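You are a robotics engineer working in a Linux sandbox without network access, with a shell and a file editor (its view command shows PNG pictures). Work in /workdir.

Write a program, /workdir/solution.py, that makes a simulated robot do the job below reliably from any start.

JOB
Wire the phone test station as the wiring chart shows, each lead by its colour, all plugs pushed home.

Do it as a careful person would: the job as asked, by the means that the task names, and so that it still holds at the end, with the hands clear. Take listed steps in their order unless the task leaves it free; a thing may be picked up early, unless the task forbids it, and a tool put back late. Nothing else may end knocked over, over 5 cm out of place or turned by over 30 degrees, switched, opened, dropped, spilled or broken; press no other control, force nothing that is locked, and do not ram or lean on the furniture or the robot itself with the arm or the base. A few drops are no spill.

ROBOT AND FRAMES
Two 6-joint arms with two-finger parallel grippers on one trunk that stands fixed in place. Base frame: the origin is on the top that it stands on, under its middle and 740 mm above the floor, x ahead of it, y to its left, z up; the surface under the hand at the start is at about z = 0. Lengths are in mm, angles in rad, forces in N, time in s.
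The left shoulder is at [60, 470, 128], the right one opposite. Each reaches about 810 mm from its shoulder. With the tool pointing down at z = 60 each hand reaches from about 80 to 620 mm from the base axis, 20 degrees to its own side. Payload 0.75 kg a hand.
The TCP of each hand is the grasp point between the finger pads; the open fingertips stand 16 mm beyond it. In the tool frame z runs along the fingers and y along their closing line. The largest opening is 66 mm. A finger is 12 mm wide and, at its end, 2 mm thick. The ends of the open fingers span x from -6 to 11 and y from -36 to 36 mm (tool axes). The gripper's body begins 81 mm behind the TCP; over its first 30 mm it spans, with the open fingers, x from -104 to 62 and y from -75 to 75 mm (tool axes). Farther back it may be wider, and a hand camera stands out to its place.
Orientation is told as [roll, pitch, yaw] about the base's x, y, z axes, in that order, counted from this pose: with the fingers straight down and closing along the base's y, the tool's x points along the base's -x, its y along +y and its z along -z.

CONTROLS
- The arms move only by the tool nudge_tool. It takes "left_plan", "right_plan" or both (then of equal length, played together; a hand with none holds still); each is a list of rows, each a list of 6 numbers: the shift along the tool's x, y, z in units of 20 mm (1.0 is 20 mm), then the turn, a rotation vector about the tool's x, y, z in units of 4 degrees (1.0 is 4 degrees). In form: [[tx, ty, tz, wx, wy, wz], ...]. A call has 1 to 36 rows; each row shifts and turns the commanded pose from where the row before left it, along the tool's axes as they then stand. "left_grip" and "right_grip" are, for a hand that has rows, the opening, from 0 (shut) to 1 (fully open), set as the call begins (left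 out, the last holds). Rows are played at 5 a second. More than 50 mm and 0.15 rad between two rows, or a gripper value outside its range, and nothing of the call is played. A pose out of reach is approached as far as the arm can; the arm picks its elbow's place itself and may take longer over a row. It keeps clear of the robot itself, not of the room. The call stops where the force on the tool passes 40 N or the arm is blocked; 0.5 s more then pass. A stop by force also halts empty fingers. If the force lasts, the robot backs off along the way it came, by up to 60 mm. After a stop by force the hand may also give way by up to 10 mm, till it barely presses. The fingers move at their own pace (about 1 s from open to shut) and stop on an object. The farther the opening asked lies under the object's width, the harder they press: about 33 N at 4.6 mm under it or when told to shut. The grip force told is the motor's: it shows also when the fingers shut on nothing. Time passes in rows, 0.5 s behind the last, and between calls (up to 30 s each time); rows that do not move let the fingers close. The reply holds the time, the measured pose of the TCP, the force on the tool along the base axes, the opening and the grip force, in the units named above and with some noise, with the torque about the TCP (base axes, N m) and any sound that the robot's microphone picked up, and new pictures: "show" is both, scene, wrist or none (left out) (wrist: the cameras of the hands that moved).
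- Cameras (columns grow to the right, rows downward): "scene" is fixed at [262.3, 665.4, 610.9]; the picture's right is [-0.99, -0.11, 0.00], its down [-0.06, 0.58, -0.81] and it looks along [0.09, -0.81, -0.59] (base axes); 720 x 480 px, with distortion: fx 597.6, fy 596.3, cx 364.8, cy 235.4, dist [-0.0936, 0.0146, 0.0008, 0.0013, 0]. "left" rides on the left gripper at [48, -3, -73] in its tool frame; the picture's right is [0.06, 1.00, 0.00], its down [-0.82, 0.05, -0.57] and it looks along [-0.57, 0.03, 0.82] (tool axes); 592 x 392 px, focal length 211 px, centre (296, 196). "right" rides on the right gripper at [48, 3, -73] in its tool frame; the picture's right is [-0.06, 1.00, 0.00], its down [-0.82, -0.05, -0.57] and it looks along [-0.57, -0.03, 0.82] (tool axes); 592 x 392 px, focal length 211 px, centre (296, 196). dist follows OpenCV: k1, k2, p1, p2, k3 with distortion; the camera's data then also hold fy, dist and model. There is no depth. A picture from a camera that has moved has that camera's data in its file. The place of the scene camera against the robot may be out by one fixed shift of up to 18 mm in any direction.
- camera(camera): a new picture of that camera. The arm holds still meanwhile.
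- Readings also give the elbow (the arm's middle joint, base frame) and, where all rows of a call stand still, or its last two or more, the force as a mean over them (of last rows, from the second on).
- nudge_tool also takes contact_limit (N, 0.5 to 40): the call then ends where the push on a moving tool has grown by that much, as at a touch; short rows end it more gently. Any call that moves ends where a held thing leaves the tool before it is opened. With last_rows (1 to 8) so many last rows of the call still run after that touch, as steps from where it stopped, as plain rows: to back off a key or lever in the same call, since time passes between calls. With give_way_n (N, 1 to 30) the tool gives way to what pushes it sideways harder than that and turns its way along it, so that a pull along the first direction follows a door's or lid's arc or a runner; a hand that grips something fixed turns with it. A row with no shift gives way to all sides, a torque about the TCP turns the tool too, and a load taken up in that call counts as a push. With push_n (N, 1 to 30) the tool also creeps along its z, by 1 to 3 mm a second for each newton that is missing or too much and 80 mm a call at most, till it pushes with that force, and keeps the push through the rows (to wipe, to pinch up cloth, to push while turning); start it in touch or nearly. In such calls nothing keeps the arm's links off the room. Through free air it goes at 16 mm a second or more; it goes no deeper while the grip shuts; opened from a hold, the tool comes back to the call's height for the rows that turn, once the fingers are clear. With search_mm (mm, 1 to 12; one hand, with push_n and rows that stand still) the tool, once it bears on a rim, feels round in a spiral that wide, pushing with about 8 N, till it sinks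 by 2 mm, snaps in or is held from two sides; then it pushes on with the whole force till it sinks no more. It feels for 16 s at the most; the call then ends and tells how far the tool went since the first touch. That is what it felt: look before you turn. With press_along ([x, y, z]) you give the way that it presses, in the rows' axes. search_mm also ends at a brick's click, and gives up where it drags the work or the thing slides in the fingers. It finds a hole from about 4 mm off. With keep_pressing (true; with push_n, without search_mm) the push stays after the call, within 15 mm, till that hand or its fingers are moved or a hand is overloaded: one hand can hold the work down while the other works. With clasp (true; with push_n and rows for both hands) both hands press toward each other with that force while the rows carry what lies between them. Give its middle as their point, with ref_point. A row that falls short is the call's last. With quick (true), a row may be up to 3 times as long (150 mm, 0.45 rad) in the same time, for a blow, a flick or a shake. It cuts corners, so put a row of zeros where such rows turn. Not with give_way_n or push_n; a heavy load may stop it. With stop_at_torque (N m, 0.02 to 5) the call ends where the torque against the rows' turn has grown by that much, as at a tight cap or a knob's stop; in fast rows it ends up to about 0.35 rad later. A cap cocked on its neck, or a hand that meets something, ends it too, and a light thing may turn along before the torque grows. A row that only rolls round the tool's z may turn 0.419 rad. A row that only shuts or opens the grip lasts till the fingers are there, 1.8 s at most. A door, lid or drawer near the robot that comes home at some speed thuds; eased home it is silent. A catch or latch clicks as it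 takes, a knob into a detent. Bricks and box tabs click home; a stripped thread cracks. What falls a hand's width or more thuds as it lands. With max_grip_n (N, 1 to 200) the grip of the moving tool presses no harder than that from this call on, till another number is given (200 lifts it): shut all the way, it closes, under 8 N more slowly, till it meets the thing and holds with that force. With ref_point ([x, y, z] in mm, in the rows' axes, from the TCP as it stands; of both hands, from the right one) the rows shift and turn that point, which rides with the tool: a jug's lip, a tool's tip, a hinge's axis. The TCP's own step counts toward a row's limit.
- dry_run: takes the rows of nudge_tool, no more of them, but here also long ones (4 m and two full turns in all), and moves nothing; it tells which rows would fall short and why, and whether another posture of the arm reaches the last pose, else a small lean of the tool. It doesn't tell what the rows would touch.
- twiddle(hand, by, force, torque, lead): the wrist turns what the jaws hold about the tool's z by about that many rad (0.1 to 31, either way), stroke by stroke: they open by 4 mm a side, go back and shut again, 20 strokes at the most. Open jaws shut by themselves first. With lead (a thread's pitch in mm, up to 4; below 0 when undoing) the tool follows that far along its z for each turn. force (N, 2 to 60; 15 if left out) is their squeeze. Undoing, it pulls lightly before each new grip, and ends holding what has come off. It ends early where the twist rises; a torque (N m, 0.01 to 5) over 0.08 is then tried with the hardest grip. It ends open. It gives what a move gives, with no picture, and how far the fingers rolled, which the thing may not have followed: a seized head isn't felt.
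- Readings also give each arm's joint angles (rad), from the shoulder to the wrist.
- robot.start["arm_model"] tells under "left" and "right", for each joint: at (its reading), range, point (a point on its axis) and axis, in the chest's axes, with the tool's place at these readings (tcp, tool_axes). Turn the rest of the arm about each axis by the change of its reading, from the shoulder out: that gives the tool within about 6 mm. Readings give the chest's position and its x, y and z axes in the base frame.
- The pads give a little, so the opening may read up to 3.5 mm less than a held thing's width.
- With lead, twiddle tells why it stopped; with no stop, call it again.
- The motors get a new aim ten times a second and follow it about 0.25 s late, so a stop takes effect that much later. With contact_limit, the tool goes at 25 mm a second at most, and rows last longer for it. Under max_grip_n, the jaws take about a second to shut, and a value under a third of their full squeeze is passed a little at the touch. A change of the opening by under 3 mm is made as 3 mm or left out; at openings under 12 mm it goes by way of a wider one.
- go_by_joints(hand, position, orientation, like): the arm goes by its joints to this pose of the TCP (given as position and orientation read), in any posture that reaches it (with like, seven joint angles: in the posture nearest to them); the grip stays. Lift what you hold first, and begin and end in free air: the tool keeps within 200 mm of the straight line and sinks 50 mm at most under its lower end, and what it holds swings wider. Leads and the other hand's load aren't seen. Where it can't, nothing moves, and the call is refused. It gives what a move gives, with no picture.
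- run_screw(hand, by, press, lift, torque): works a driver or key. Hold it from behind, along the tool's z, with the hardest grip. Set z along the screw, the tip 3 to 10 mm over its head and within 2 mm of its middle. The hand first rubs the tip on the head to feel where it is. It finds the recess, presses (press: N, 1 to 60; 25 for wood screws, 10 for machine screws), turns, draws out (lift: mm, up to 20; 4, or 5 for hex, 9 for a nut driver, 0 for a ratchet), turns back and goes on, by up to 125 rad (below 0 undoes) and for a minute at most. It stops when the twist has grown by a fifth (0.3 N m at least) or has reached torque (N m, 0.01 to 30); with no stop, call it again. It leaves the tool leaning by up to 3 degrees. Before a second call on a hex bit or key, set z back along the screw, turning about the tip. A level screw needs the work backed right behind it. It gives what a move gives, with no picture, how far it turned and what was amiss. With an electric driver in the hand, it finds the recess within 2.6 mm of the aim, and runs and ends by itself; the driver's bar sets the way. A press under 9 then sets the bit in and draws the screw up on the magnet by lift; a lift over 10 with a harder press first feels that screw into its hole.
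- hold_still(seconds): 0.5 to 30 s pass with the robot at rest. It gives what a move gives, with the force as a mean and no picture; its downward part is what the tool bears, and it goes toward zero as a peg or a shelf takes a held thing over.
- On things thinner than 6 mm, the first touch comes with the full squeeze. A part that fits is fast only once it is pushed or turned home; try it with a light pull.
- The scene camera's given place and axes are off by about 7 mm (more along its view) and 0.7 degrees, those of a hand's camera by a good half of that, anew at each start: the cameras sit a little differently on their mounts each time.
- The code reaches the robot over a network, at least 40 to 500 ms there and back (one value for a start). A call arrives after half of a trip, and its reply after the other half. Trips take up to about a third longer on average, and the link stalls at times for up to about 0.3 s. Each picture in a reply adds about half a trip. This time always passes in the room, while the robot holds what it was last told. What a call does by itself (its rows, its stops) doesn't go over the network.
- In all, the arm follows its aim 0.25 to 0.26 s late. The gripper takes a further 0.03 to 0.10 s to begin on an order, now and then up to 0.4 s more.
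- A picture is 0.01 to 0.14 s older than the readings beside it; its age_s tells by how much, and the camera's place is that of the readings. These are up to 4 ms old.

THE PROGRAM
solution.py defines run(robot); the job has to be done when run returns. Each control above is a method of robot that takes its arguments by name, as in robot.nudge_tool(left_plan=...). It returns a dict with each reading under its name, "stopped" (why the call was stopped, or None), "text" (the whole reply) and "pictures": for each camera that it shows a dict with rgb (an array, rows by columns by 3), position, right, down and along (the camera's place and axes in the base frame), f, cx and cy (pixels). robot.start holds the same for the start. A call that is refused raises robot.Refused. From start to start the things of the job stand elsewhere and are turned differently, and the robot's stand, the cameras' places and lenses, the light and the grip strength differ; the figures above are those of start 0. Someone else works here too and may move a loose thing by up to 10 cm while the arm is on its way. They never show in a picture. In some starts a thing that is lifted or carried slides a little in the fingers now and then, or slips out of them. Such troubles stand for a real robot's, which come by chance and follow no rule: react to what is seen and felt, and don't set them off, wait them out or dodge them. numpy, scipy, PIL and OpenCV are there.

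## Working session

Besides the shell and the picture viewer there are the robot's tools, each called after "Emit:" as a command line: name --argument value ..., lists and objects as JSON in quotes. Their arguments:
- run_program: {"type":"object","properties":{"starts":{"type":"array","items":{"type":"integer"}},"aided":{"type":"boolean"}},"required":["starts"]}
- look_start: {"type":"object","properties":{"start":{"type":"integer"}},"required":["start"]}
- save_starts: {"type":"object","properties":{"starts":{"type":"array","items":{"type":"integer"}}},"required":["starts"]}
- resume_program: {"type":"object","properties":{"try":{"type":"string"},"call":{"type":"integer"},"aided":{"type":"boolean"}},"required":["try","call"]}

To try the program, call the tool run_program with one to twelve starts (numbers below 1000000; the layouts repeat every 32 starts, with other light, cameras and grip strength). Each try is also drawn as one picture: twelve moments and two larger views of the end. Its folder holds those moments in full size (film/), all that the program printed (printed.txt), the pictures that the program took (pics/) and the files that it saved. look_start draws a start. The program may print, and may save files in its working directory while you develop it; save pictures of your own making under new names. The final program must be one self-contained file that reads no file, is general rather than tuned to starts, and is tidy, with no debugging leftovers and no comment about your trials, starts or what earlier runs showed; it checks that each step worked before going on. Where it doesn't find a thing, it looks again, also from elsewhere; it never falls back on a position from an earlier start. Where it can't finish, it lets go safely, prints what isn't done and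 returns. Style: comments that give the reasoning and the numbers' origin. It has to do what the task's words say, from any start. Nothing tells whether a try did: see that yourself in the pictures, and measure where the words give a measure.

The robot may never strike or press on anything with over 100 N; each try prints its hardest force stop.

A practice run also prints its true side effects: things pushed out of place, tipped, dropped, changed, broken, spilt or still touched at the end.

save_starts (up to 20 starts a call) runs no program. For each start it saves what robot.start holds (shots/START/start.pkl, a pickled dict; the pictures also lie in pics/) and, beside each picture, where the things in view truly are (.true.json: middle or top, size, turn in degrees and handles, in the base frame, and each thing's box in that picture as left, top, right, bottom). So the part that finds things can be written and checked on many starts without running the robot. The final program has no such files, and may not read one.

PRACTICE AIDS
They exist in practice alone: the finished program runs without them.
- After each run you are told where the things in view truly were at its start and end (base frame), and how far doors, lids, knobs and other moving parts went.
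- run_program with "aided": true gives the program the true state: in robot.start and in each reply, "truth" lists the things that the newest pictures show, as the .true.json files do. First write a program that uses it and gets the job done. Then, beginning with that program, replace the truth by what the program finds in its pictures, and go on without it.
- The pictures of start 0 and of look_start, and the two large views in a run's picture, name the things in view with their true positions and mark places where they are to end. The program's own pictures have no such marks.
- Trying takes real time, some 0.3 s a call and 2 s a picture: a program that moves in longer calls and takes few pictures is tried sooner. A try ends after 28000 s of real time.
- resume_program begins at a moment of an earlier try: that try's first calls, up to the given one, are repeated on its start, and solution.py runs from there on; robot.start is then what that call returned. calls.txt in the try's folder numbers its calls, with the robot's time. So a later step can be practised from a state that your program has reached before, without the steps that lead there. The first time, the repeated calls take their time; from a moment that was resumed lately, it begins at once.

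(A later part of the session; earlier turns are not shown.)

```bash
cd /workdir && cat src/h_job.py
```

```text
# ---------------------------------------------------------------- the job

# The wiring chart: each lead's wide and narrow end.
WIRING = {"yellow": ("computer READER", "battery reader LINK"),
          "black": ("computer PHONE", "pink phone"),
          "red": ("meter OUT", "green phone"),
          "blue": ("charger POWER", "meter IN")}
NEIGHBOURS = [("black", "yellow"), ("yellow", "blue"), ("blue", "red")]     # as the leads lie, from the left


class Grip:
    """How a hand takes a lead. `place` is where the fingertips meet the bench, in the frame of
    the plug's foot: beside the body, or else beside the cable."""

    def __init__(self, hand, lean, kind, place=None):
        self.hand, self.lean, self.on_body = hand, lean, place is None
        self.place = along(-10) if self.on_body else place
        self.width = kind.width if self.on_body else CABLE
        self.opening = self.width + 12
        self.slant = 0.0        # how far the hand comes from behind, for each mm that it comes down
        self.shut = None        # the opening once the fingers have hold
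        self.shallow = False    # whether they stood on something, and have hold of the plug's top only

    def pose(self, plug, height=0.0):
        """The tool's pose with the fingertips this high over the plug's foot."""
        axes = tool_axes(0, self.lean)
        tips = np.array([TIP_NEAR, TIP_FAR]) * [1, 0, 1] @ axes.T
        # The near corner is 4 mm behind the middle of the tip's edge.
        origin = -4 - self.slant * max(height - 12, 0) - tips[0, 0], 0, height - tips[:, 2].min()
        return plug.foot @ self.place @ frame(axes, origin)


def outside(zone, y):
    """How far y lies outside a range; below 0 within it."""
    return np.maximum(zone[0] - y, y - zone[1])


def trail_places(plug, trail):
    """Frames along the cable that face the plug, in the frame of its foot."""
    points = apply(invert(plug.foot), trail) * [1, 1, 0]
    return [frame(about_z(np.arctan2(*(ahead - behind)[1::-1])), point)
            for ahead, point, behind in zip(points, points[1:], points[2:])]


class Job(Rig):
    def __init__(self, robot):
        super().__init__(robot)
        self.seen = {}          # (colour, kind): the plug as last seen lying on the bench
        self.mirages = []       # things that were taken for plugs, and weren't
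        self.home = {}          # socket: the colour of the plug that is in it
        self.held = None        # the plug that the busy hand has, in the tool's frame
        self.chance = np.random.default_rng(0)      # so that a second search looks from other places

    def mouth(self, socket):
        return self.world.station @ socket.place

    # ------------------------------------------------------------ finding a plug

    def remember(self, sight, colour):
        """Notes the loose plugs of this colour, and those of leads that haven't been seen whole yet."""
        eye = sight.camera[:3, 3]
        for lead in WIRING:
            seated = [apply(self.mouth(socket), (-12, 0, 0)) for socket in self.home if self.home[socket] == lead]
            if lead != colour and (seated or (lead, WIDE) in self.seen and (lead, NARROW) in self.seen):
                continue
            loose = [SOCKETS[name].kind for name in WIRING[lead] if SOCKETS[name] not in self.home]
            for plug in sight.find(lead, loose[0] if len(loose) == 1 else None)[::-1]:
                ray = (plug.middle - eye) / np.linalg.norm(plug.middle - eye)
                note("      saw", lead, plug.kind.name, plug.middle[:2].round(), round(np.degrees(plug.heading)), round(plug.merit, 2)) if plug.merit > 0.3 else 0
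                if plug.merit > 0.42 and all(np.linalg.norm(np.cross(spot - eye, ray)) > 14 for spot in seated) \
                        and all(other.colour != lead or np.linalg.norm(other.middle - plug.middle) > 12 for other in self.mirages):
                    self.seen[lead, plug.kind] = plug

    def nearer_first(self, spot, favourite=None):
        return sorted(self.hands, key=lambda hand: (hand is not favourite, -spot[1] * hand.sign - 40 * (hand is self.busy)))

    def locate(self, colour, socket, near=None):
        """Looks down on the plug: where it was last seen, or else all over the bench from `near` outward.
        With no such hint it begins at the lead's other plug, or before the socket."""
        key = colour, socket.kind
        if near is None:
            others = [plug.middle for plug in self.seen.values() if plug.colour == colour]
            near = others[0] if others else self.mouth(socket)[:3, 3] - 110 * X
        spots = lattice(np.arange(self.world.state[0] - 60, 70, -120), self.world.state[1] + np.arange(-400, 351, 125), [0])
        spots = sorted(spots + np.r_[self.chance.uniform(-25, 25, 2), 0], key=lambda spot: np.linalg.norm((spot - near) * [1.5, 1, 0]))
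        spots.insert(0, near)
        for _ in range(len(spots) + 6):
            hint = self.seen.pop(key, None)
            if hint is None and not spots:
                break
            spot = spots.pop(0) if hint is None else hint.middle
            grip = hint and self.direct_grip(hint, socket)
            sight = self.look_down(spot, self.nearer_first(spot, grip and grip.hand))
            if sight:
                note("   look", self.robot.n, self.busy.side, spot[:2].round(), self.world.fit)
                self.remember(sight, colour)
                if key in self.seen and np.linalg.norm((self.seen[key].middle - spot) * [0.6, 1, 0]) < 35:
                    return sight, self.seen.pop(key)
        return None, None

    # ------------------------------------------------------------ choosing a grip

    def can_hold(self, grip, plug, heights=(0, 55)):
        """Whether the hand can come down on the lead; under a phone's edge it has to come at a slant."""
        for grip.slant in (0.0, 0.7):
            if all(self.clear(grip.pose(plug, height), grip.opening) for height in np.linspace(*heights, 5)):
                return all(self.posture(grip.hand, grip.pose(plug, height)) is not None for height in heights) \
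                    and not any(self.brushes(grip, plug, self.mouth(socket)) for socket in self.home)
        return False

    def brushes(self, grip, plug, mouth):
        """Whether the fingers, which widen upward, would meet another plug that is home in this
        mouth, or the stiff first stretch of its cable."""
        if not 15 < np.linalg.norm(mouth[:3, 3] - plug.pose[:3, 3]) < 250:
            return False
        points = apply(mouth, np.vstack([lattice((-2, -12, -24), (-8, 8), [0]), lattice((-33, -42, -50), [0], [-2])]))
        x, y, z = np.vstack([apply(invert(grip.pose(plug, height)), points) for height in (0, 12, 24, 36)]).T
        up = TIP_NEAR[2] - z
        return np.any((up > -4) & (-2 - 0.33 * up < x) & (x < 14 + 0.25 * up) & (np.abs(y) < grip.opening / 2 + 4 + 0.47 * up))

    def direct_grip(self, plug, socket):
        """A grip with which one hand can both pick the plug up and push it in. At these leans
        the fingers stay clear of the device's front, and the camera sees the socket."""
        seated = plug.at(self.mouth(socket))
        for hand in sorted(self.hands, key=lambda hand: -seated.middle[1] * hand.sign):
            for lean in (0.5, 0.6, 0.7, 0.38, 0.25):
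                grip = Grip(hand, lean, plug.kind)
                if self.can_hold(grip, plug) and self.can_hold(copy.copy(grip), seated, (0, 40)):
                    return grip
        return None

    def crossed(self, sight, clutter, place, back, front, half):
        """About how many mm2 of other cables lie on or hang over a rectangle of the bench.
        Plugged leads sag from the sockets' height to the bench within some 150 mm."""
        top = np.interp(self.world.state[0] - place[0, 3], (50, 170), (42, 10))
        spots = lattice(np.arange(back, front + 0.1), np.arange(-half, half + 0.1), np.arange(2, top, 4))
        return np.mean(sight.read(clutter, apply(place, spots))) * (front - back) * 2 * half

    def shifting_grip(self, sight, clutter, plug, trail, toward, shun):
        """The grip that other cables hinder least. `shun` are places that failed. One on the cable
        is the last resort, as it twists the lead."""
        options = []
        for place in [None] + trail_places(plug, trail)[1:]:
            grip = Grip(None, 0, plug.kind, place)
            spot = plug.foot @ grip.place
            if not grip.on_body and sight.cable_near(spot, plug.colour, 2) is None:
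                continue
            cost = self.crossed(sight, clutter, spot, -8, 9, grip.opening / 2 + 1.5) \
                + 0.2 * self.crossed(sight, clutter, spot, -14, 14, grip.opening / 2 + 7) \
                + 0.1 * np.linalg.norm(grip.place[:2, 3]) + 150 * sum(np.linalg.norm(spot[:2, 3] - old) < 14 for old in shun)
            options.append((cost + (0 if grip.on_body else 250), place))
        hands = sorted(self.hands, key=lambda hand: -(plug.middle[1] + toward / 2) * hand.sign)
        for cost, place in sorted(options, key=lambda option: option[0]):
            for hand in hands:
                for lean in (0.3, 0.1, 0.5, -0.1, -0.35, -0.6) if place is None else (0.05, 0.25, -0.15, 0.45):
                    grip = Grip(hand, lean, plug.kind, place)
                    if self.can_hold(grip, plug):
                        note("   shift grip", hand.side, lean, grip.place[:2, 3].round(), round(cost, 1), len(trail))
                        return grip
        raise Setback("no hand can take the lead where it lies")

    def free_spot(self, sight, grip, plug, socket, zone):
        """Where to lay the plug down, clear of cables, so that it can be taken to its socket.
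        If this hand can reach that far, its y is within `zone`."""
        mouth = self.mouth(socket)[:3, 3]
        spots = lattice(mouth[0] - np.arange(70, 260, 15), self.world.state[1] + np.arange(-435, 406, 15), (0, -0.4, 0.4, -0.8, 0.8))
        costs = (np.linalg.norm(spots[:, :2] - plug.pose[:2, 3], axis=1) + 50 * np.abs(spots[:, 2])
                 + np.linalg.norm(spots[:, :2] - (mouth - 110 * X)[:2], axis=1)) / 2
        short = outside(zone, spots[:, 1])
        costs += 2 * np.clip(short + 30, 0, 30) + 1e4 * (short > 0)
        for hand in self.hands:
            costs += 3 * np.maximum(225 - np.linalg.norm(spots[:, :2] - hand.points[1, :2], axis=1), 0)
        for other in (SOCKETS[name] for name in WIRING[plug.colour] if name != socket.name):
            apart = spots[:, :2] - self.mouth(other)[:2, 3]
            if other in self.home:
                # The cable is 380 mm long, and needs some of that to bend.
                costs += 1e6 * (np.linalg.norm(apart, axis=1) > 250)
            else:
                # Before that socket the lead's other end is going to hang.
                costs += 150 * (np.abs(apart[:, 1]) < 45)
        for other in self.seen.values():
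            apart = np.linalg.norm(spots[:, :2] - other.middle[:2], axis=1)
            costs += 1e6 * (apart < 38)
            if other.colour == plug.colour:
                # The lead's other plug is dragged about a little as this one is moved.
                costs += 4 * np.maximum(60 - apart, 0)
        spots, costs = spots[costs < 1e6], costs[costs < 1e6]
        places = [plug.at(frame(about_z(heading), (x, y, plug.kind.height / 2))) for x, y, heading in spots]

        def best(costs):
            stopgap = None
            for k in np.argsort(costs):
                if stopgap and costs[k] > 1e4 and outside(zone, stopgap.pose[1, 3]) <= 0:
                    break
                if self.can_hold(copy.copy(grip), places[k]):
                    # The plug won't come to rest quite where it is put.
                    if all(self.direct_grip(places[k].at(shifted(places[k].pose, Y * aside)), socket) for aside in (-15, 15)):
                        return places[k]
                    stopgap = stopgap or places[k]
            if stopgap is None:
                raise Setback("there is no room to lay the plug down")
            return stopgap

        spot = best(costs)
        if np.linalg.norm(spot.middle - plug.middle) > 60 and not self.held:
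            sight = self.look_down(spot.middle, [grip.hand]) or sight
        area = lattice(np.arange(-54, 22, 3), np.arange(-33, 34, 3), [5])
        weights = np.minimum(1, np.exp((14 - np.hypot(area[:, 1], np.maximum(np.abs(area[:, 0] + 12) - 14, 0))) / 8))
        points = np.array([apply(place.pose, area * [1, 1, 0]) for place in places])
        doubt = np.where(np.linalg.norm(points - sight.camera[:3, 3], axis=-1) < 290,
                         0.15 * (1 - sight.read(sight.bench, points)), 0.15)
        return best(costs + 10 * (sight.read(sight.clutter(), points) + doubt) @ weights)

    # ------------------------------------------------------------ picking up and laying down

    def straddle_plug(self, grip, plug):
        """Brings the open fingers low over a plug's body. Gives the plug as it is seen from there."""
        hand = grip.hand

        def confirm(found, least):
            note("   hover", self.robot.n, round(found.merit, 2), gap(plug.pose, found.pose) * [1, 1, 1, 57, 57, 57], self.world.fit)
            # One that hangs in a socket can't have gone far, and a black one hardly shows there.
            if found.merit < least and plug.on_bench:
                raise Setback("the plug isn't where it was")
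            return found if found.merit >= least else plug

        plug = confirm(self.look(hand).from_behind(plug), 0.3)
        if plug.pitch > 0.15:
            # The hand leans less, so that the plug sits in it as a level one would.
            upright = Grip(hand, max(grip.lean - plug.pitch, min(grip.lean, 0)), plug.kind)
            if self.can_hold(upright, plug):
                grip.lean, grip.slant = upright.lean, upright.slant

        # The fingers go down shut and open low, which pushes aside the cables that hang nearby.
        self.go(hand, *[grip.pose(plug, 52)] * 4, grip=2)
        self.go(hand, grip.pose(plug, 17), pace=12)
        self.check_way(hand)
        hand.play([hand.aim] * 3, grip=grip.opening, show="wrist")
        self.check_way(hand)
        return confirm(self.look(hand).track(plug, 6, 1.0), 0.25)

    def straddle_cable(self, grip, plug):
        """Brings the open fingers over the cable. The camera looks along the plane between them,
        so it tells how far aside the cable is, however high that hangs."""
        for _ in range(4):
            old = plug.foot @ grip.place
            spot = self.look(grip.hand).cable_near(old, plug.colour, 40)
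            if spot is None:
                break
            note("   cable", self.robot.n, gap(old, spot) * [1, 1, 1, 57, 57, 57])
            grip.place = invert(plug.foot) @ spot
            if not self.can_hold(grip, plug):
                break
            self.go(grip.hand, *[grip.pose(plug, 55)] * 4, grip=grip.opening, show="wrist")
< truncated lines 257-526 >
...1, 25, 29):
            tip = self.tip(mouth)
            rest = shifted(touch, inward * max(0, tip[0] - max(first[0], -0.5)))
            if "snap" in hand.heard:
                # The snap comes up to a millimetre before the end of the way.
                self.push(hand, rest, mouth, min(max(force + 2, 19), 29))
                break
            if not -0.6 < tip[0] < nose + 2.5 or np.hypot(*tip[1:]) > 3 or np.hypot(*(tip - entry)[1:]) > 1.7:
                break
            self.push(hand, rest, mouth, force)
        hand.relax()
        note("   press", self.robot.n, hand.heard, self.tip(mouth), hand.force)
        if "snap" in hand.heard:
            return True
        if not -0.6 < loaded[0] < 2.2:
            # The nose met the front early or late. Under this load it should have read 0.5 mm.
            self.farther(hand, np.clip(0.5 - loaded[0], -4, 4))
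        for _ in range(2):
            self.go(hand, shifted(self.world.tool(hand), -inward * (14 + max(0, self.tip(mouth)[0]))), pace=6, free=False)
            if self.tip(mouth)[0] < -6:
                return False
        hand.relax()        # the socket holds the plug against a pull
        return True

    def insert(self, grip, socket):
        """The mouth takes the nose within a millimetre, so it is tried at spots about that far apart.
        A miss may shift the plug in the fingers, so it is sized up each time."""
        self.farther(grip.hand, 0.6 if socket.kind is WIDE else 1.2)    # noses meet the front that much earlier than seen
        for aside in ((0, 0), (0, 0), (0, 1.1), (0, -1.1), self.chance.uniform(-1.8, 1.8, 2)):
            self.size_up(grip, socket)
            mouth = self.mouth(socket) @ shifted(np.eye(4), (0, *aside))
            note("   peck", aside)
            if self.line_up(grip, mouth) and self.press(grip.hand, mouth):
                self.home[socket] = self.held.colour
                self.let_go(grip.hand)
                if "snap" not in grip.hand.heard:
                    self.inspect(socket, doubtful=True)
                return
        raise Setback("the plug doesn't go in")

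    def connect(self, colour, socket, zone=(-np.inf, np.inf)):
        """Finds the plug, frees it or passes it to the other hand if need be, and pushes it home.
        Where the socket's y is not within `zone`, the plug is only laid down in the zone."""
        mouth, shun = self.mouth(socket)[:3, 3], []
        near, parking = None, outside(zone, mouth[1]) > 0
        for _ in range(8):
            if socket in self.home:
                return
            grip = None
            try:
                sight, plug = self.locate(colour, socket, near)
                if plug is None or parking and outside(zone, plug.middle[1]) < 12:
                    self.seen.update({(colour, socket.kind): plug} if plug else {})
                    return
                near, trail = plug.middle, sight.trail(plug)
                clutter = sight.clutter(plug, trail)
                grip = None if parking else self.direct_grip(plug, socket)
                note(self.robot.n, colour, socket.name, plug.middle[:2].round(), round(np.degrees(plug.heading)), "merit", round(plug.merit, 2), "crossed", round(self.crossed(sight, clutter, plug.foot, -plug.kind.length - 3, plug.kind.nose, plug.kind.width / 2 + 7)), grip and (grip.hand.side, grip.lean), "PARK %s" % np.round(zone) if parking else "")
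                spot = None
                if not grip or any(np.linalg.norm((plug.foot @ grip.place)[:2, 3] - old) < 14 for old in shun):
                    grip = self.shifting_grip(sight, clutter, plug, trail, np.clip(mouth[1], *zone), shun)
                    if not grip.on_body:
                        self.take(grip, plug)
                        self.drag(sight, clutter, grip, plug)
                        continue
                    spot = self.free_spot(sight, grip, plug, socket, zone)
                    note("   spot", spot.middle[:2].round(), round(np.degrees(spot.heading)))
                    if parking and outside(zone, spot.middle[1]) > max(12, outside(zone, plug.middle[1]) - 25):
                        self.seen[colour, socket.kind] = plug
                        return      # the zone is out of reach
                pull = self.pull_for(sight, clutter, grip, plug)
                note("   pull", round(pull))
                self.take(grip, plug)
                self.lift(grip, pull)
                if spot is None and (grip.shallow or self.askew(grip)):
                    spot = self.free_spot(sight, grip, plug, socket, zone)
                toward = spot.middle if spot else mouth - 100 * X
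                if np.isfinite(zone).any() and abs(toward[1] - plug.middle[1]) > 80:
                    self.swing(grip.hand, toward)
                if spot:
                    self.lay_down(grip, spot)
                else:
                    self.insert(grip, socket)
            except Setback as setback:
                note("SETBACK", self.robot.n, setback)
                if self.held:
                    near = (self.world.tool(self.busy) @ self.held.pose)[:3, 3]
                elif grip:
                    shun.append((plug.foot @ grip.place)[:2, 3])
                self.recover()
                if grip is None:
                    return      # work on the other plugs may yet bring this one within reach

    # ------------------------------------------------------------ keeping the leads apart

    def loose_ends(self, colour):
        """A lead's plugs that are found lying loose, by their sockets."""
        plugs = {}
        for socket in (SOCKETS[name] for name in WIRING[colour] if SOCKETS[name] not in self.home):
            plug = self.locate(colour, socket)[1]
            if plug:
                self.seen[colour, socket.kind] = plugs[socket] = plug
        return plugs

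    def ends(self, colour):
        """A lead's open sockets. Where both are, the plug that lies farther their way is first,
        so that it doesn't pass over the other and twist the lead."""
        sockets = [SOCKETS[name] for name in WIRING[colour] if SOCKETS[name] not in self.home]
        places = {socket: plug.middle[1] for socket, plug in self.loose_ends(colour).items()} if len(sockets) == 2 else {}
        way = np.sign(sum(self.mouth(socket)[1, 3] - y for socket, y in places.items()))
        return sorted(sockets, key=lambda socket: -way * places[socket] if socket in places else np.inf)

    def sweep(self):
        """Looks over all the leads. Gives their crossings, by the upper and the lower lead."""
        crossings, rows = {}, [70, 170, 270]
        for aside in (135, 0, -135):
            for back in rows:
                spot = np.r_[self.world.state[:2] + (-back, aside), 0]
                sight = self.look_down(spot, self.nearer_first(spot))
                for pair in NEIGHBOURS + [pair[::-1] for pair in NEIGHBOURS] if sight else ():
                    for crossing in sight.crossings(*pair):
                        if crossing[0] < self.world.state[0]:
                            crossings.setdefault(pair, []).append(crossing)
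                if sight:
                    self.remember(sight, None)
            rows.reverse()
        note("sweep", self.robot.n, *[f"{a}/{b} {np.round(spots)[:, :2].tolist()}" for (a, b), spots in crossings.items()])
        return {pair: np.mean(spots, axis=0) for pair, spots in crossings.items()}

    def unlink(self, upper, lower, rear):
        """Parts two loops that are linked: at the front `upper` lies on `lower`, and at `rear` under
        it. Its plug is laid between the other's two, which takes the front crossing away."""
        others = list(self.loose_ends(lower).values())
        plugs = self.loose_ends(upper)
        if len(others) < 2 or len(plugs) < 2:
            return
        between = (others[0].middle + others[1].middle) / 2
        socket = min(plugs, key=lambda socket: abs(plugs[socket].middle[1] - between[1]))
        plug = self.locate(upper, socket, plugs[socket].middle)[1]
        if plug is None:
            return
        axes = about_z(np.angle(sum(np.exp(1j * other.heading) for other in others)))
        front = between + axes[:, 0] * ((rear - between) @ axes[:, 0] + np.linalg.norm(plug.pose[:3, 3] - rear))
        ways = lattice(np.arange(0, 101, 10), (0, -0.4, 0.4, -0.8, 0.8))
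        for back, yaw in sorted(ways, key=lambda way: way[0] + 60 * abs(way[1])):
            spot = plug.at(frame(about_z(yaw) @ axes, (*(front - back * axes[:, 0])[:2], plug.kind.height / 2)))
            for hand, lean in itertools.product(self.nearer_first(spot.middle), (0.3, 0.5, 0.1)):
                grip = Grip(hand, lean, plug.kind)
                if spot.pose[0, 3] < self.world.state[0] - 35 and self.can_hold(grip, spot) and self.can_hold(grip, plug):
                    note(self.robot.n, upper, socket.name, plug.middle[:2].round(), "UNLINK crossed 0", spot.middle[:2].round())
                    self.take(grip, plug)
                    self.lift(grip, 6)
                    return self.lay_down(grip, spot)

    def pass_over(self, upper, lower):
        """Takes both ends of a lead across its neighbour, to the side on which it is to end up, before either
        end of that is moved. Else the two would link, and the one could draw the other's plugs out."""
        ours, theirs = ([self.mouth(SOCKETS[name])[1, 3] for name in WIRING[colour]] for colour in (upper, lower))
        way = np.sign(sum(ours) - sum(theirs))
        limit = max((way * plug.middle[1] + 35 for plug in self.loose_ends(lower).values()), default=-1e3)
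        # Should that lead have been dragged beyond the upper one's sockets, it has to come back over it anyway.
        limit = min(limit, max(way * y for y in ours) + 60)
        note("pass", upper, lower, round(way * limit))
        for socket in self.ends(upper):
            self.connect(upper, socket, sorted((way * limit, way * np.inf)))

    def sort_out(self):
        """The leads lie black, yellow, blue, red from the left, and end up yellow, black, red, blue. Two
        pairs thus change places, and a lead that lies on another has to be the one to move.
        Gives the order in which the leads then lie free to be plugged in."""
        for last in (False, False, True):
            on = self.attempt(self.sweep) or {}
            links = [pair for pair in on if pair[::-1] in on and on[pair][0] > on[pair[::-1]][0]]
            if last or not links:
                break
            for pair in links:
                self.attempt(self.unlink, *pair, on[pair[::-1]])
        # Black or red can only go inward once the other side has made room there.
        if ("black", "yellow") in on:
            passes = [("blue", "red"), ("black", "yellow")]
        elif ("red", "blue") in on:
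            passes = [("yellow", "black"), ("red", "blue")]
        elif ("yellow", "blue") in on:
            passes = [("yellow", "black"), ("blue", "red")]
        elif ("yellow", "black") in on:
            passes = [("blue", "red"), ("yellow", "black")]
        else:
            passes = [("blue", "red"), ("black", "yellow")]
        for upper, lower in passes:
            self.attempt(self.pass_over, upper, lower)
            if upper == "blue":
                # This plug lies where the black lead is going to hang.
                self.attempt(self.connect, "red", SOCKETS["meter OUT"])
        return [colour for pair in passes[::-1] for colour in pair[::-1]]

    # ------------------------------------------------------------ checking the work

    def inspect(self, socket, doubtful=False):
        """Looks whether a plug is home, as work on other leads may have tugged at it. One that
        stands out, or never snapped, is pushed again. Tells whether all was well."""
        plugs, shares = [], []
        for shift in ((0, 0, 0), (-25, 25, 0), (-25, -25, 0)):
            spot = apply(self.mouth(socket), -12 * X)
            sight = self.look_down(spot + shift, self.nearer_first(spot))
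            seated = Plug(self.home[socket], socket.kind, self.mouth(socket))
            plug = sight.in_socket(seated)
            plugs.append(plug.at(invert(seated.pose) @ plug.pose, plug.merit))
            shares.append(sight.share(seated))
            note("inspect", self.robot.n, socket.name, round(plug.merit, 2), round(-plugs[-1].pose[0, 3], 1), round(np.degrees(plug.heading)), sight.share(seated), self.world.fit)
            if plug.merit > 0.65:
                break
        plug = max(plugs, key=lambda plug: plug.merit)
        if plug.merit < 0.4 and any(share is not None and share < 0.6 for share in shares):
            del self.home[socket]
            return False
        # A plug that is home shows its body 0 to 1.3 mm before the mouth.
        if not doubtful and (plug.merit < 0.4 or plug.pose[0, 3] > -1.7 and abs(plug.heading) < 0.09):
            return True
        self.push_again(plug.at(self.mouth(socket) @ plug.pose), socket)
        return False

    def push_again(self, plug, socket):
        """Takes a plug that hangs in its socket, sets it straight and pushes it home."""
        grip = self.direct_grip(plug, socket)
        if grip is None:
            raise Setback("no hand can take the plug in its socket")
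        hand = grip.hand
        self.take(grip, plug)
        self.held = None        # whatever happens, it is to be left in the socket
        mouth = self.mouth(socket)
        straighten = frame(about_z(self.world.state[2] - plug.heading), (0, 0, 0))
        self.go(hand, mouth @ straighten @ invert(mouth) @ self.world.tool(hand), pace=3, free=False)
        rest = hand.aim
        for force in (8, 16, 22, 27):
            self.push(hand, rest, mouth, force)
        hand.relax()
        self.let_go(hand)

    def attempt(self, step, *arguments):
        """Runs a step; after a setback the hand is made safe."""
        try:
            return step(*arguments)
        except (Setback, self.robot.Refused) as setback:
            note("SETBACK", self.robot.n, setback)
            self.recover()
            return False

    def run(self):
        sound = []
        if any(self.attempt(self.survey) for _ in range(2)):
            order = self.sort_out()
            for _ in range(5):
                for colour in order:
                    for socket in self.attempt(self.ends, colour) or []:
                        self.attempt(self.connect, colour, socket)
                sound = [socket for socket in SOCKETS.values() if socket in self.home and self.attempt(self.inspect, socket)]
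                if len(sound) == len(SOCKETS):
                    break
        self.attempt(self.call, None)
        for colour, names in WIRING.items():
            for name in names:
                if SOCKETS[name] not in sound:
                    print(f"Not done: the {colour} lead isn't seen to be home in {name}.")
        print("home", len(self.home), "calls", self.robot.n)  # DEV
```

```bash
cd /workdir && sed -n 255,530p src/h_job.py
```

```text
                break
            self.go(grip.hand, *[grip.pose(plug, 55)] * 4, grip=grip.opening, show="wrist")
            if np.linalg.norm(gap(old, spot)[:2]) < 4:
                return
        raise Setback("the cable isn't where it was")

    def take(self, grip, plug):
        """Shuts the fingers on a lead that lies on the bench or hangs in a socket."""
        hand = grip.hand
        self.travel(hand, grip.pose(plug, 55), pace=40, grip=66, show="wrist")
        if grip.on_body:
            plug = self.straddle_plug(grip, plug)
        else:
            self.straddle_cable(grip, plug)
        self.settle(hand, grip.pose(plug, 12 if grip.on_body else 7), 2.0, pace=12)
        self.check_way(hand)

        # The fingertips are set on the bench, so that they reach as far down the sides as they can;
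        # but lightly, or they couldn't slide shut.
        goal, lying = grip.pose(plug), plug.on_bench
        self.go(hand, grip.pose(plug, -0.5), pace=4.5, free=False)
        for _ in range(4 * lying):
            high = self.world.tool(hand)[2, 3] - goal[2, 3]
            note("   down", gap(goal, self.world.tool(hand))[:3], hand.force)
            if hand.force[2] > 2.5 or high < -1.5:
                break
            hand.play([shifted(hand.aim, -Z * np.clip(high, 0.7, 2))] * 3)
        if hand.force[2] > 8:
            hand.play([hand.pressing(hand.aim, hand.force * (1 - 5 / hand.force[2]))] * 3)
        hand.play([hand.aim] * 5, grip=0)
        note("   shut", self.robot.n, hand.opening, gap(goal, self.world.tool(hand))[:3], hand.force)
        if grip.on_body and hand.opening < 1:
            self.mirages.append(plug)
        # The opening tells a plug, even one that is tilted or on its side, from a cable, and from a plug with one beside it.
        low, high = (plug.kind.height - 2, plug.kind.width + 1.8) if grip.on_body else (0.05, CABLE + 0.6)
        if hand.halted or not low < hand.opening < high:
            raise Setback(f"the fingers are {hand.opening} mm apart on a thing {grip.width} mm wide")
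        grip.shut = hand.opening
        # The pads centre the plug between them. Along them, it sits as far off as the hand has ended.
        ahead, _, high = plug.foot[:3, :3].T @ gap(goal, self.world.tool(hand))[:3]
        seat = frame(turn(Y * plug.pitch), (-ahead, 0, plug.pose[2, 3] - plug.foot[2, 3] - (max(high, 0) if lying else high)))
        self.held = plug.at(invert(goal) @ plug.foot @ seat) if grip.on_body else None
        grip.shallow = high > 3.5

    def lift(self, grip, pull):
        """Draws the held plug back by `pull`, from under other cables, and lifts it."""
        hand = grip.hand
        here = self.world.tool(hand)
        back, pull = -about_z(heading_of(here))[:, 0], max(pull, 40 * grip.slant)
        while pull > 8 and not self.reaches(hand, 0, shifted(here, pull * back + 10 * Z)):
            pull *= 0.8
        self.go(hand, shifted(here, 4 * Z), shifted(here, pull * back + 12 * Z), shifted(here, pull * back + 55 * Z),
                pace=15, show="wrist")
        self.check_grip(grip)
        self.check_free(grip)

    def drag(self, sight, clutter, grip, plug):
        """Draws a lead back along the bench by its cable, so that its plug comes free. Lifted by
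        the cable it would keep the bend, which then lies over and stands the plug on its side."""
        hand, start, options = grip.hand, plug.foot @ grip.place, []
        here = shifted(self.world.tool(hand), 5 * Z)
        for way, length in lattice((0, -0.5, 0.5, -1, 1), (55, 35)):
            path = start @ frame(about_z(way), (0, 0, 0))
            end = shifted(here, -length * path[:3, 0])
            if self.reaches(hand, grip.opening, end) and self.passable(hand, [here, end]):
                options.append((0.2 * self.crossed(sight, clutter, path, -length - 8, -8, 8) + 20 * abs(way) - length, end))
        if not options:
            raise Setback("there is no room to draw the lead back")
        end = min(options, key=lambda option: option[0])[1]
        note("   drag", gap(here, end)[:2])
        self.go(hand, here, end, pace=8, free=False)
        self.seen[plug.colour, plug.kind] = plug.at(plug.pose @ along(-np.linalg.norm(gap(here, end)[:2])))
        self.let_go(hand)

    def swing(self, hand, toward):
        """Carries the held end most of the way to a spot as high up as arm and lead allow. The lead
        then unfolds in the air, and doesn't sweep along the leads that it crosses."""
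        here, poses = self.world.tool(hand), []
        tethers = [self.mouth(other)[:3, 3] for other in self.home if self.home[other] == self.held.colour]
        for share in (0, 0.4, 0.8):
            spot = here[:2, 3] + share * (toward[:2] - here[:2, 3])
            for z, lean in lattice(np.arange(240, 100, -20), (0.5, 0.8)):
                pose = frame(tool_axes(heading_of(here) * (1 - share), lean), (*spot, z))
                if all(np.linalg.norm(pose[:3, 3] - tether) < 330 for tether in tethers) \
                        and self.reaches(hand, 0, pose) and self.passable(hand, poses + [pose]):
                    poses.append(pose)
                    break
        note("   swing", *[pose[:3, 3].round() for pose in poses])
        if poses:
            self.go(hand, *poses, pace=25)

    def pull_for(self, sight, clutter, grip, plug):
        """How far to draw a lead back before lifting it: till the nose is out from under other
        cables, but not so far that the fingers drag a plugged lead along and pull it out."""
        kind, spot = plug.kind, plug.foot @ grip.place
        if self.crossed(sight, clutter, plug.foot, -8, kind.nose, kind.width / 2) < 5:
            return 6
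        wanted = np.linalg.norm(grip.place[:2, 3]) + kind.nose + 6
        for pull in np.arange(24, wanted, 6):
            if self.crossed(sight, clutter, spot, 6 - pull, 12 - pull, grip.width / 2 + 6) > 6:
                return pull
        return wanted

    def check_way(self, hand):
        """In free air the force reads up to 5 N."""
        if np.linalg.norm(hand.force) > 7:
            raise Setback("something is in the fingers' way")

    def check_grip(self, grip):
        if grip.hand.opening < grip.shut - 2.5:
            raise Setback("the plug has slipped out of the fingers")

    def askew(self, grip):
        """Whether the pads fail to lie flat on the plug's sides. They give by some 0.6 mm."""
        return abs(grip.hand.opening + 0.6 - grip.width) > 0.7

    def check_free(self, grip):
        """A cable that has come up between the fingers lies on the plug's top."""
        sight, kind = Sight(self.view(grip.hand), self.world.camera(grip.hand), {}), self.held.kind
        top = lattice(np.arange(2 - kind.length, -1), np.arange(1.5, kind.width - 1) - kind.width / 2, [kind.height / 2])
        top = apply(self.world.tool(grip.hand) @ self.held.pose, top)
        top = top[sight.view.sees(sight.pixels(top))]
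        share = np.mean(sight.read(np.float32(sight.foreign(self.held.colour)), top)) if len(top) else 0.0
        note("   free", self.robot.n, len(top), round(share, 2))
        if share > 0.2:
            raise Setback("another cable lies on the plug")

    def let_go(self, hand, above=None):
        """Opens the fingers, and rises above where they are or above another pose."""
        self.held = None
        hand.play([hand.aim] * 3, grip=min(hand.opening + 12, 66))
        above = self.world.tool(hand) if above is None else above
        self.go(hand, shifted(above, 45 * Z - 10 * above[:3, 2]), pace=15)

    def resting(self, tool, height):
        """This pose of the tool, moved up or down till the held plug or an opened finger is that high over the bench."""
        kind = self.held.kind
        points = np.vstack([apply(self.held.pose, np.vstack([kind.nose_corners, *kind.parts])),
                            gripper_points(self.busy.opening + 12)])
        return shifted(tool, Z * (height - apply(tool, points)[:, 2].min()))

    def set_down(self, hand, pose):
        """Goes the last way down in two steps, as something may lie there and the arm is stiff."""
        for height in (7, 0):
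            if hand.force[2] < 7:
                self.go(hand, shifted(pose, height * Z), pace=7, free=False)

    def rolls_to_flat(self, grip):
        """Turns about its length, best first, after which a plug that isn't held by its sides will lie flat."""
        hand = grip.hand
        if hand.opening < self.held.kind.height + 1.5:
            # It stands on its side. Tipped by 50 degrees it falls flat, either face up, which is all the same
            # to the sockets. Its cable may resist one of the two ways.
            return np.r_[self.chance.permutation([-0.9, 0.9]), self.chance.permutation([-0.7, 0.7])]
        # The twist in its cable keeps it tilted. It is turned back a little beyond flat, as the twist is springy.
        sight = Sight(self.view(hand), self.world.camera(hand), {})
        roll = sight.tilt(self.held.at(self.world.tool(hand) @ self.held.pose))
        note("   tilt", self.robot.n, round(np.degrees(roll)))
        return np.clip(-roll * np.array([1.4, 1.0, 0.6]), -0.9, 0.9)

    def lay_down(self, grip, spot):
        hand, level = grip.hand, self.resting(grip.pose(spot), 2)
        self.travel(hand, shifted(level, 14 * Z), 85)
        self.check_grip(grip)
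        goals = [level]
        if self.askew(grip):
            # With less lean the rolled gripper clears the bench.
            rolled = [self.resting(frame(about_z(spot.heading) @ turn(X * roll) @ tool_axes(0, lean), level[:3, 3]), 4)
                      for roll in self.rolls_to_flat(grip) for lean in (grip.lean, min(grip.lean, 0))]
            goals = [pose for pose in rolled if self.reaches(hand, 20, pose) and self.passable(hand, [pose])] + goals
            note("   tip", len(goals))
        self.set_down(hand, goals[0])
        self.seen[spot.colour, spot.kind] = spot
        self.let_go(hand, level if len(goals) > 1 else None)

    def recover(self):
        """Lays down what is held, a little way from the station, and lifts the open hand. A plug that
        has swung in the fingers mustn't be set on its tail, as the cable would keep the kink."""
        hand = self.busy
        try:
            if self.held and hand.opening > 1:
                here = self.world.tool(hand)
                here = shifted(here, -X * np.clip((here @ self.held.pose)[0, 3] + 55 - self.world.state[0], 0, 55))
                self.go(hand, here, self.resting(here, 21), pace=12, free=False)
                self.set_down(hand, self.resting(here, 7))
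        except Setback:
            pass
        self.held = None
        try:
            if self.world.tool(hand)[2, 3] < 75 or hand.opening < 20:
                self.let_go(hand)
        except Setback:
            hand.play([shifted(hand.aim, 40 * Z)] * 2)

    # ------------------------------------------------------------ plugging in

    def before(self, mouth, distance):
        """The tool's pose with the held plug's nose this far before a mouth."""
        return mouth @ along(-self.held.kind.nose - distance) @ invert(self.held.pose)

    def tip(self, mouth):
        """Where the held plug's nose is, in a mouth's frame."""
        return apply(invert(mouth) @ self.world.tool(self.busy) @ self.held.pose, (self.held.kind.nose, 0, 0))

    def farther(self, hand, ahead):
        """Takes the held plug to be that much farther ahead. Pictures leave a doubt mainly along
        the line of sight, so it is moved along that."""
        ray = apply(self.held.pose, self.held.kind.nose * X) - hand.mount[:3, 3]
        self.held.pose = shifted(self.held.pose, ray * ahead / (ray @ self.held.pose[:3, 0]))

    def size_up(self, grip, socket):
        """Sees how the plug sits in the fingers, with the pale bench behind it, and then finds the socket."""
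        hand, mouth = grip.hand, self.mouth(socket)[:3, 3]
        poses = [frame(tool_axes(0, lean), (mouth[0] - back, mouth[1] - aside * hand.sign, 60)) for aside in (0, 40, 80)
                 for lean, back in ((0.1, 100), (0.25, 115), (0.1, 80), (0.4, 120), (0.4, 80))]
        height = 60 if abs(self.world.tool(hand)[1, 3] - mouth[1]) < 30 else 90
        pose = next((pose for pose in poses if self.reaches(hand, 0, pose) and self.route(hand, pose, height)),
                    self.before(self.mouth(socket), 30))
        self.travel(hand, pose, height, show="wrist")
        self.check_grip(grip)
        tool = self.world.tool(hand)
        sight = Sight(hand.view(1), self.world.camera(hand), self.world.devices())
        plug = sight.between_pads(self.held.at(tool @ self.held.pose))
        note("   held", self.robot.n, round(plug.merit, 2), gap(np.eye(4), invert(tool @ self.held.pose) @ plug.pose) * [1, 1, 1, 57, 57, 57])
        # Once a plug has swung by over 15 degrees between the pads, its fit can't be trusted.
        if plug.merit < 0.5 or self.askew(grip) or abs(gap(self.held.pose, invert(tool) @ plug.pose)[4]) > 0.26:
            raise Setback("the plug doesn't sit well in the fingers")
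        self.held = plug.at(invert(tool) @ plug.pose)
        if not self.reaches(hand, grip.width, self.before(self.mouth(socket), -socket.kind.nose)):
            raise Setback("the plug sits too askew in the fingers")

        for distance in (40, 18) if self.passable(hand, [self.before(self.mouth(socket), 40)]) else (18, 14):
            self.go(hand, self.before(self.mouth(socket), distance), pace=12, show="wrist")
            sight = self.look(hand)
            found = socket.find(sight.view, sight.camera, self.mouth(socket))
            note("   socket", self.robot.n, round(socket.score, 2), self.world.fit, None if found is None else socket.moved)
            if found is not None:
                self.world.pin(hand, sight.view, socket.place[:3, 3], found)

    def line_up(self, grip, mouth):
        """Brings the nose before the mouth. The last stretch is always gone forward, as friction
        makes any small move in which a joint turns back go wrong by a millimetre or two."""
        for _ in range(5):
            self.go(grip.hand, self.before(mouth, 12), self.before(mouth, 3), pace=4)
            note("      nose", self.tip(mouth), grip.hand.force)
            touching = grip.hand.force @ mouth[:3, 0] < -4
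            if touching or np.hypot(*self.tip(mouth)[1:]) < 0.8:
                break
        self.check_grip(grip)
        return touching or np.hypot(*self.tip(mouth)[1:]) < 2

    def push(self, hand, rest, mouth, force):
        """Pushes along the socket's axis; `rest` is the aim at which the tool wouldn't press."""
        hand.play([hand.pressing(rest, mouth[:3, 0] * force * share) for share in (0.85, 0.93, 1, 1)])
        note("      push", force, self.held and self.tip(mouth), hand.force, hand.heard, hand.halted and hand.halted[:60])

    def press(self, hand, mouth):
        """Pushes the plug in, ever harder while the mouth holds its nose from the sides. Tells
        whether it is in; if not, the hand draws back."""
        inward, nose, hand.heard = mouth[:3, 0], self.held.kind.nose, ""
        first = self.tip(mouth)
        touch = shifted(hand.aim, inward * max(0, -0.5 - first[0]))
        hand.play([touch] * 2 + [hand.pressing(touch, inward * force) for force in (1, 2, 3, 4, 5, 6, 6)])
        loaded = entry = self.tip(mouth)
        note("      load", self.robot.n, loaded, hand.force, hand.halted)
        if loaded[0] > -0.6:
            # Pushed round in a circle, a nose that has missed the mouth slides away on the front.
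            hand.play([hand.pressing(touch, mouth[:3, :3] @ (6, 3.5 * np.cos(angle), 3.5 * np.sin(angle)))
                       for angle in np.linspace(0, 2 * np.pi, 13)] + [hand.pressing(touch, 6 * inward)] * 2)
            note("      wiggle", self.tip(mouth), hand.force, hand.halted)
            entry = min(loaded, self.tip(mouth), key=lambda tip: np.hypot(*tip[1:]))
        for force in (9, 13, 17, 21, 25, 29):
            tip = self.tip(mouth)
            rest = shifted(touch, inward * max(0, tip[0] - max(first[0], -0.5)))
            if "snap" in hand.heard:
                # The snap comes up to a millimetre before the end of the way.
```

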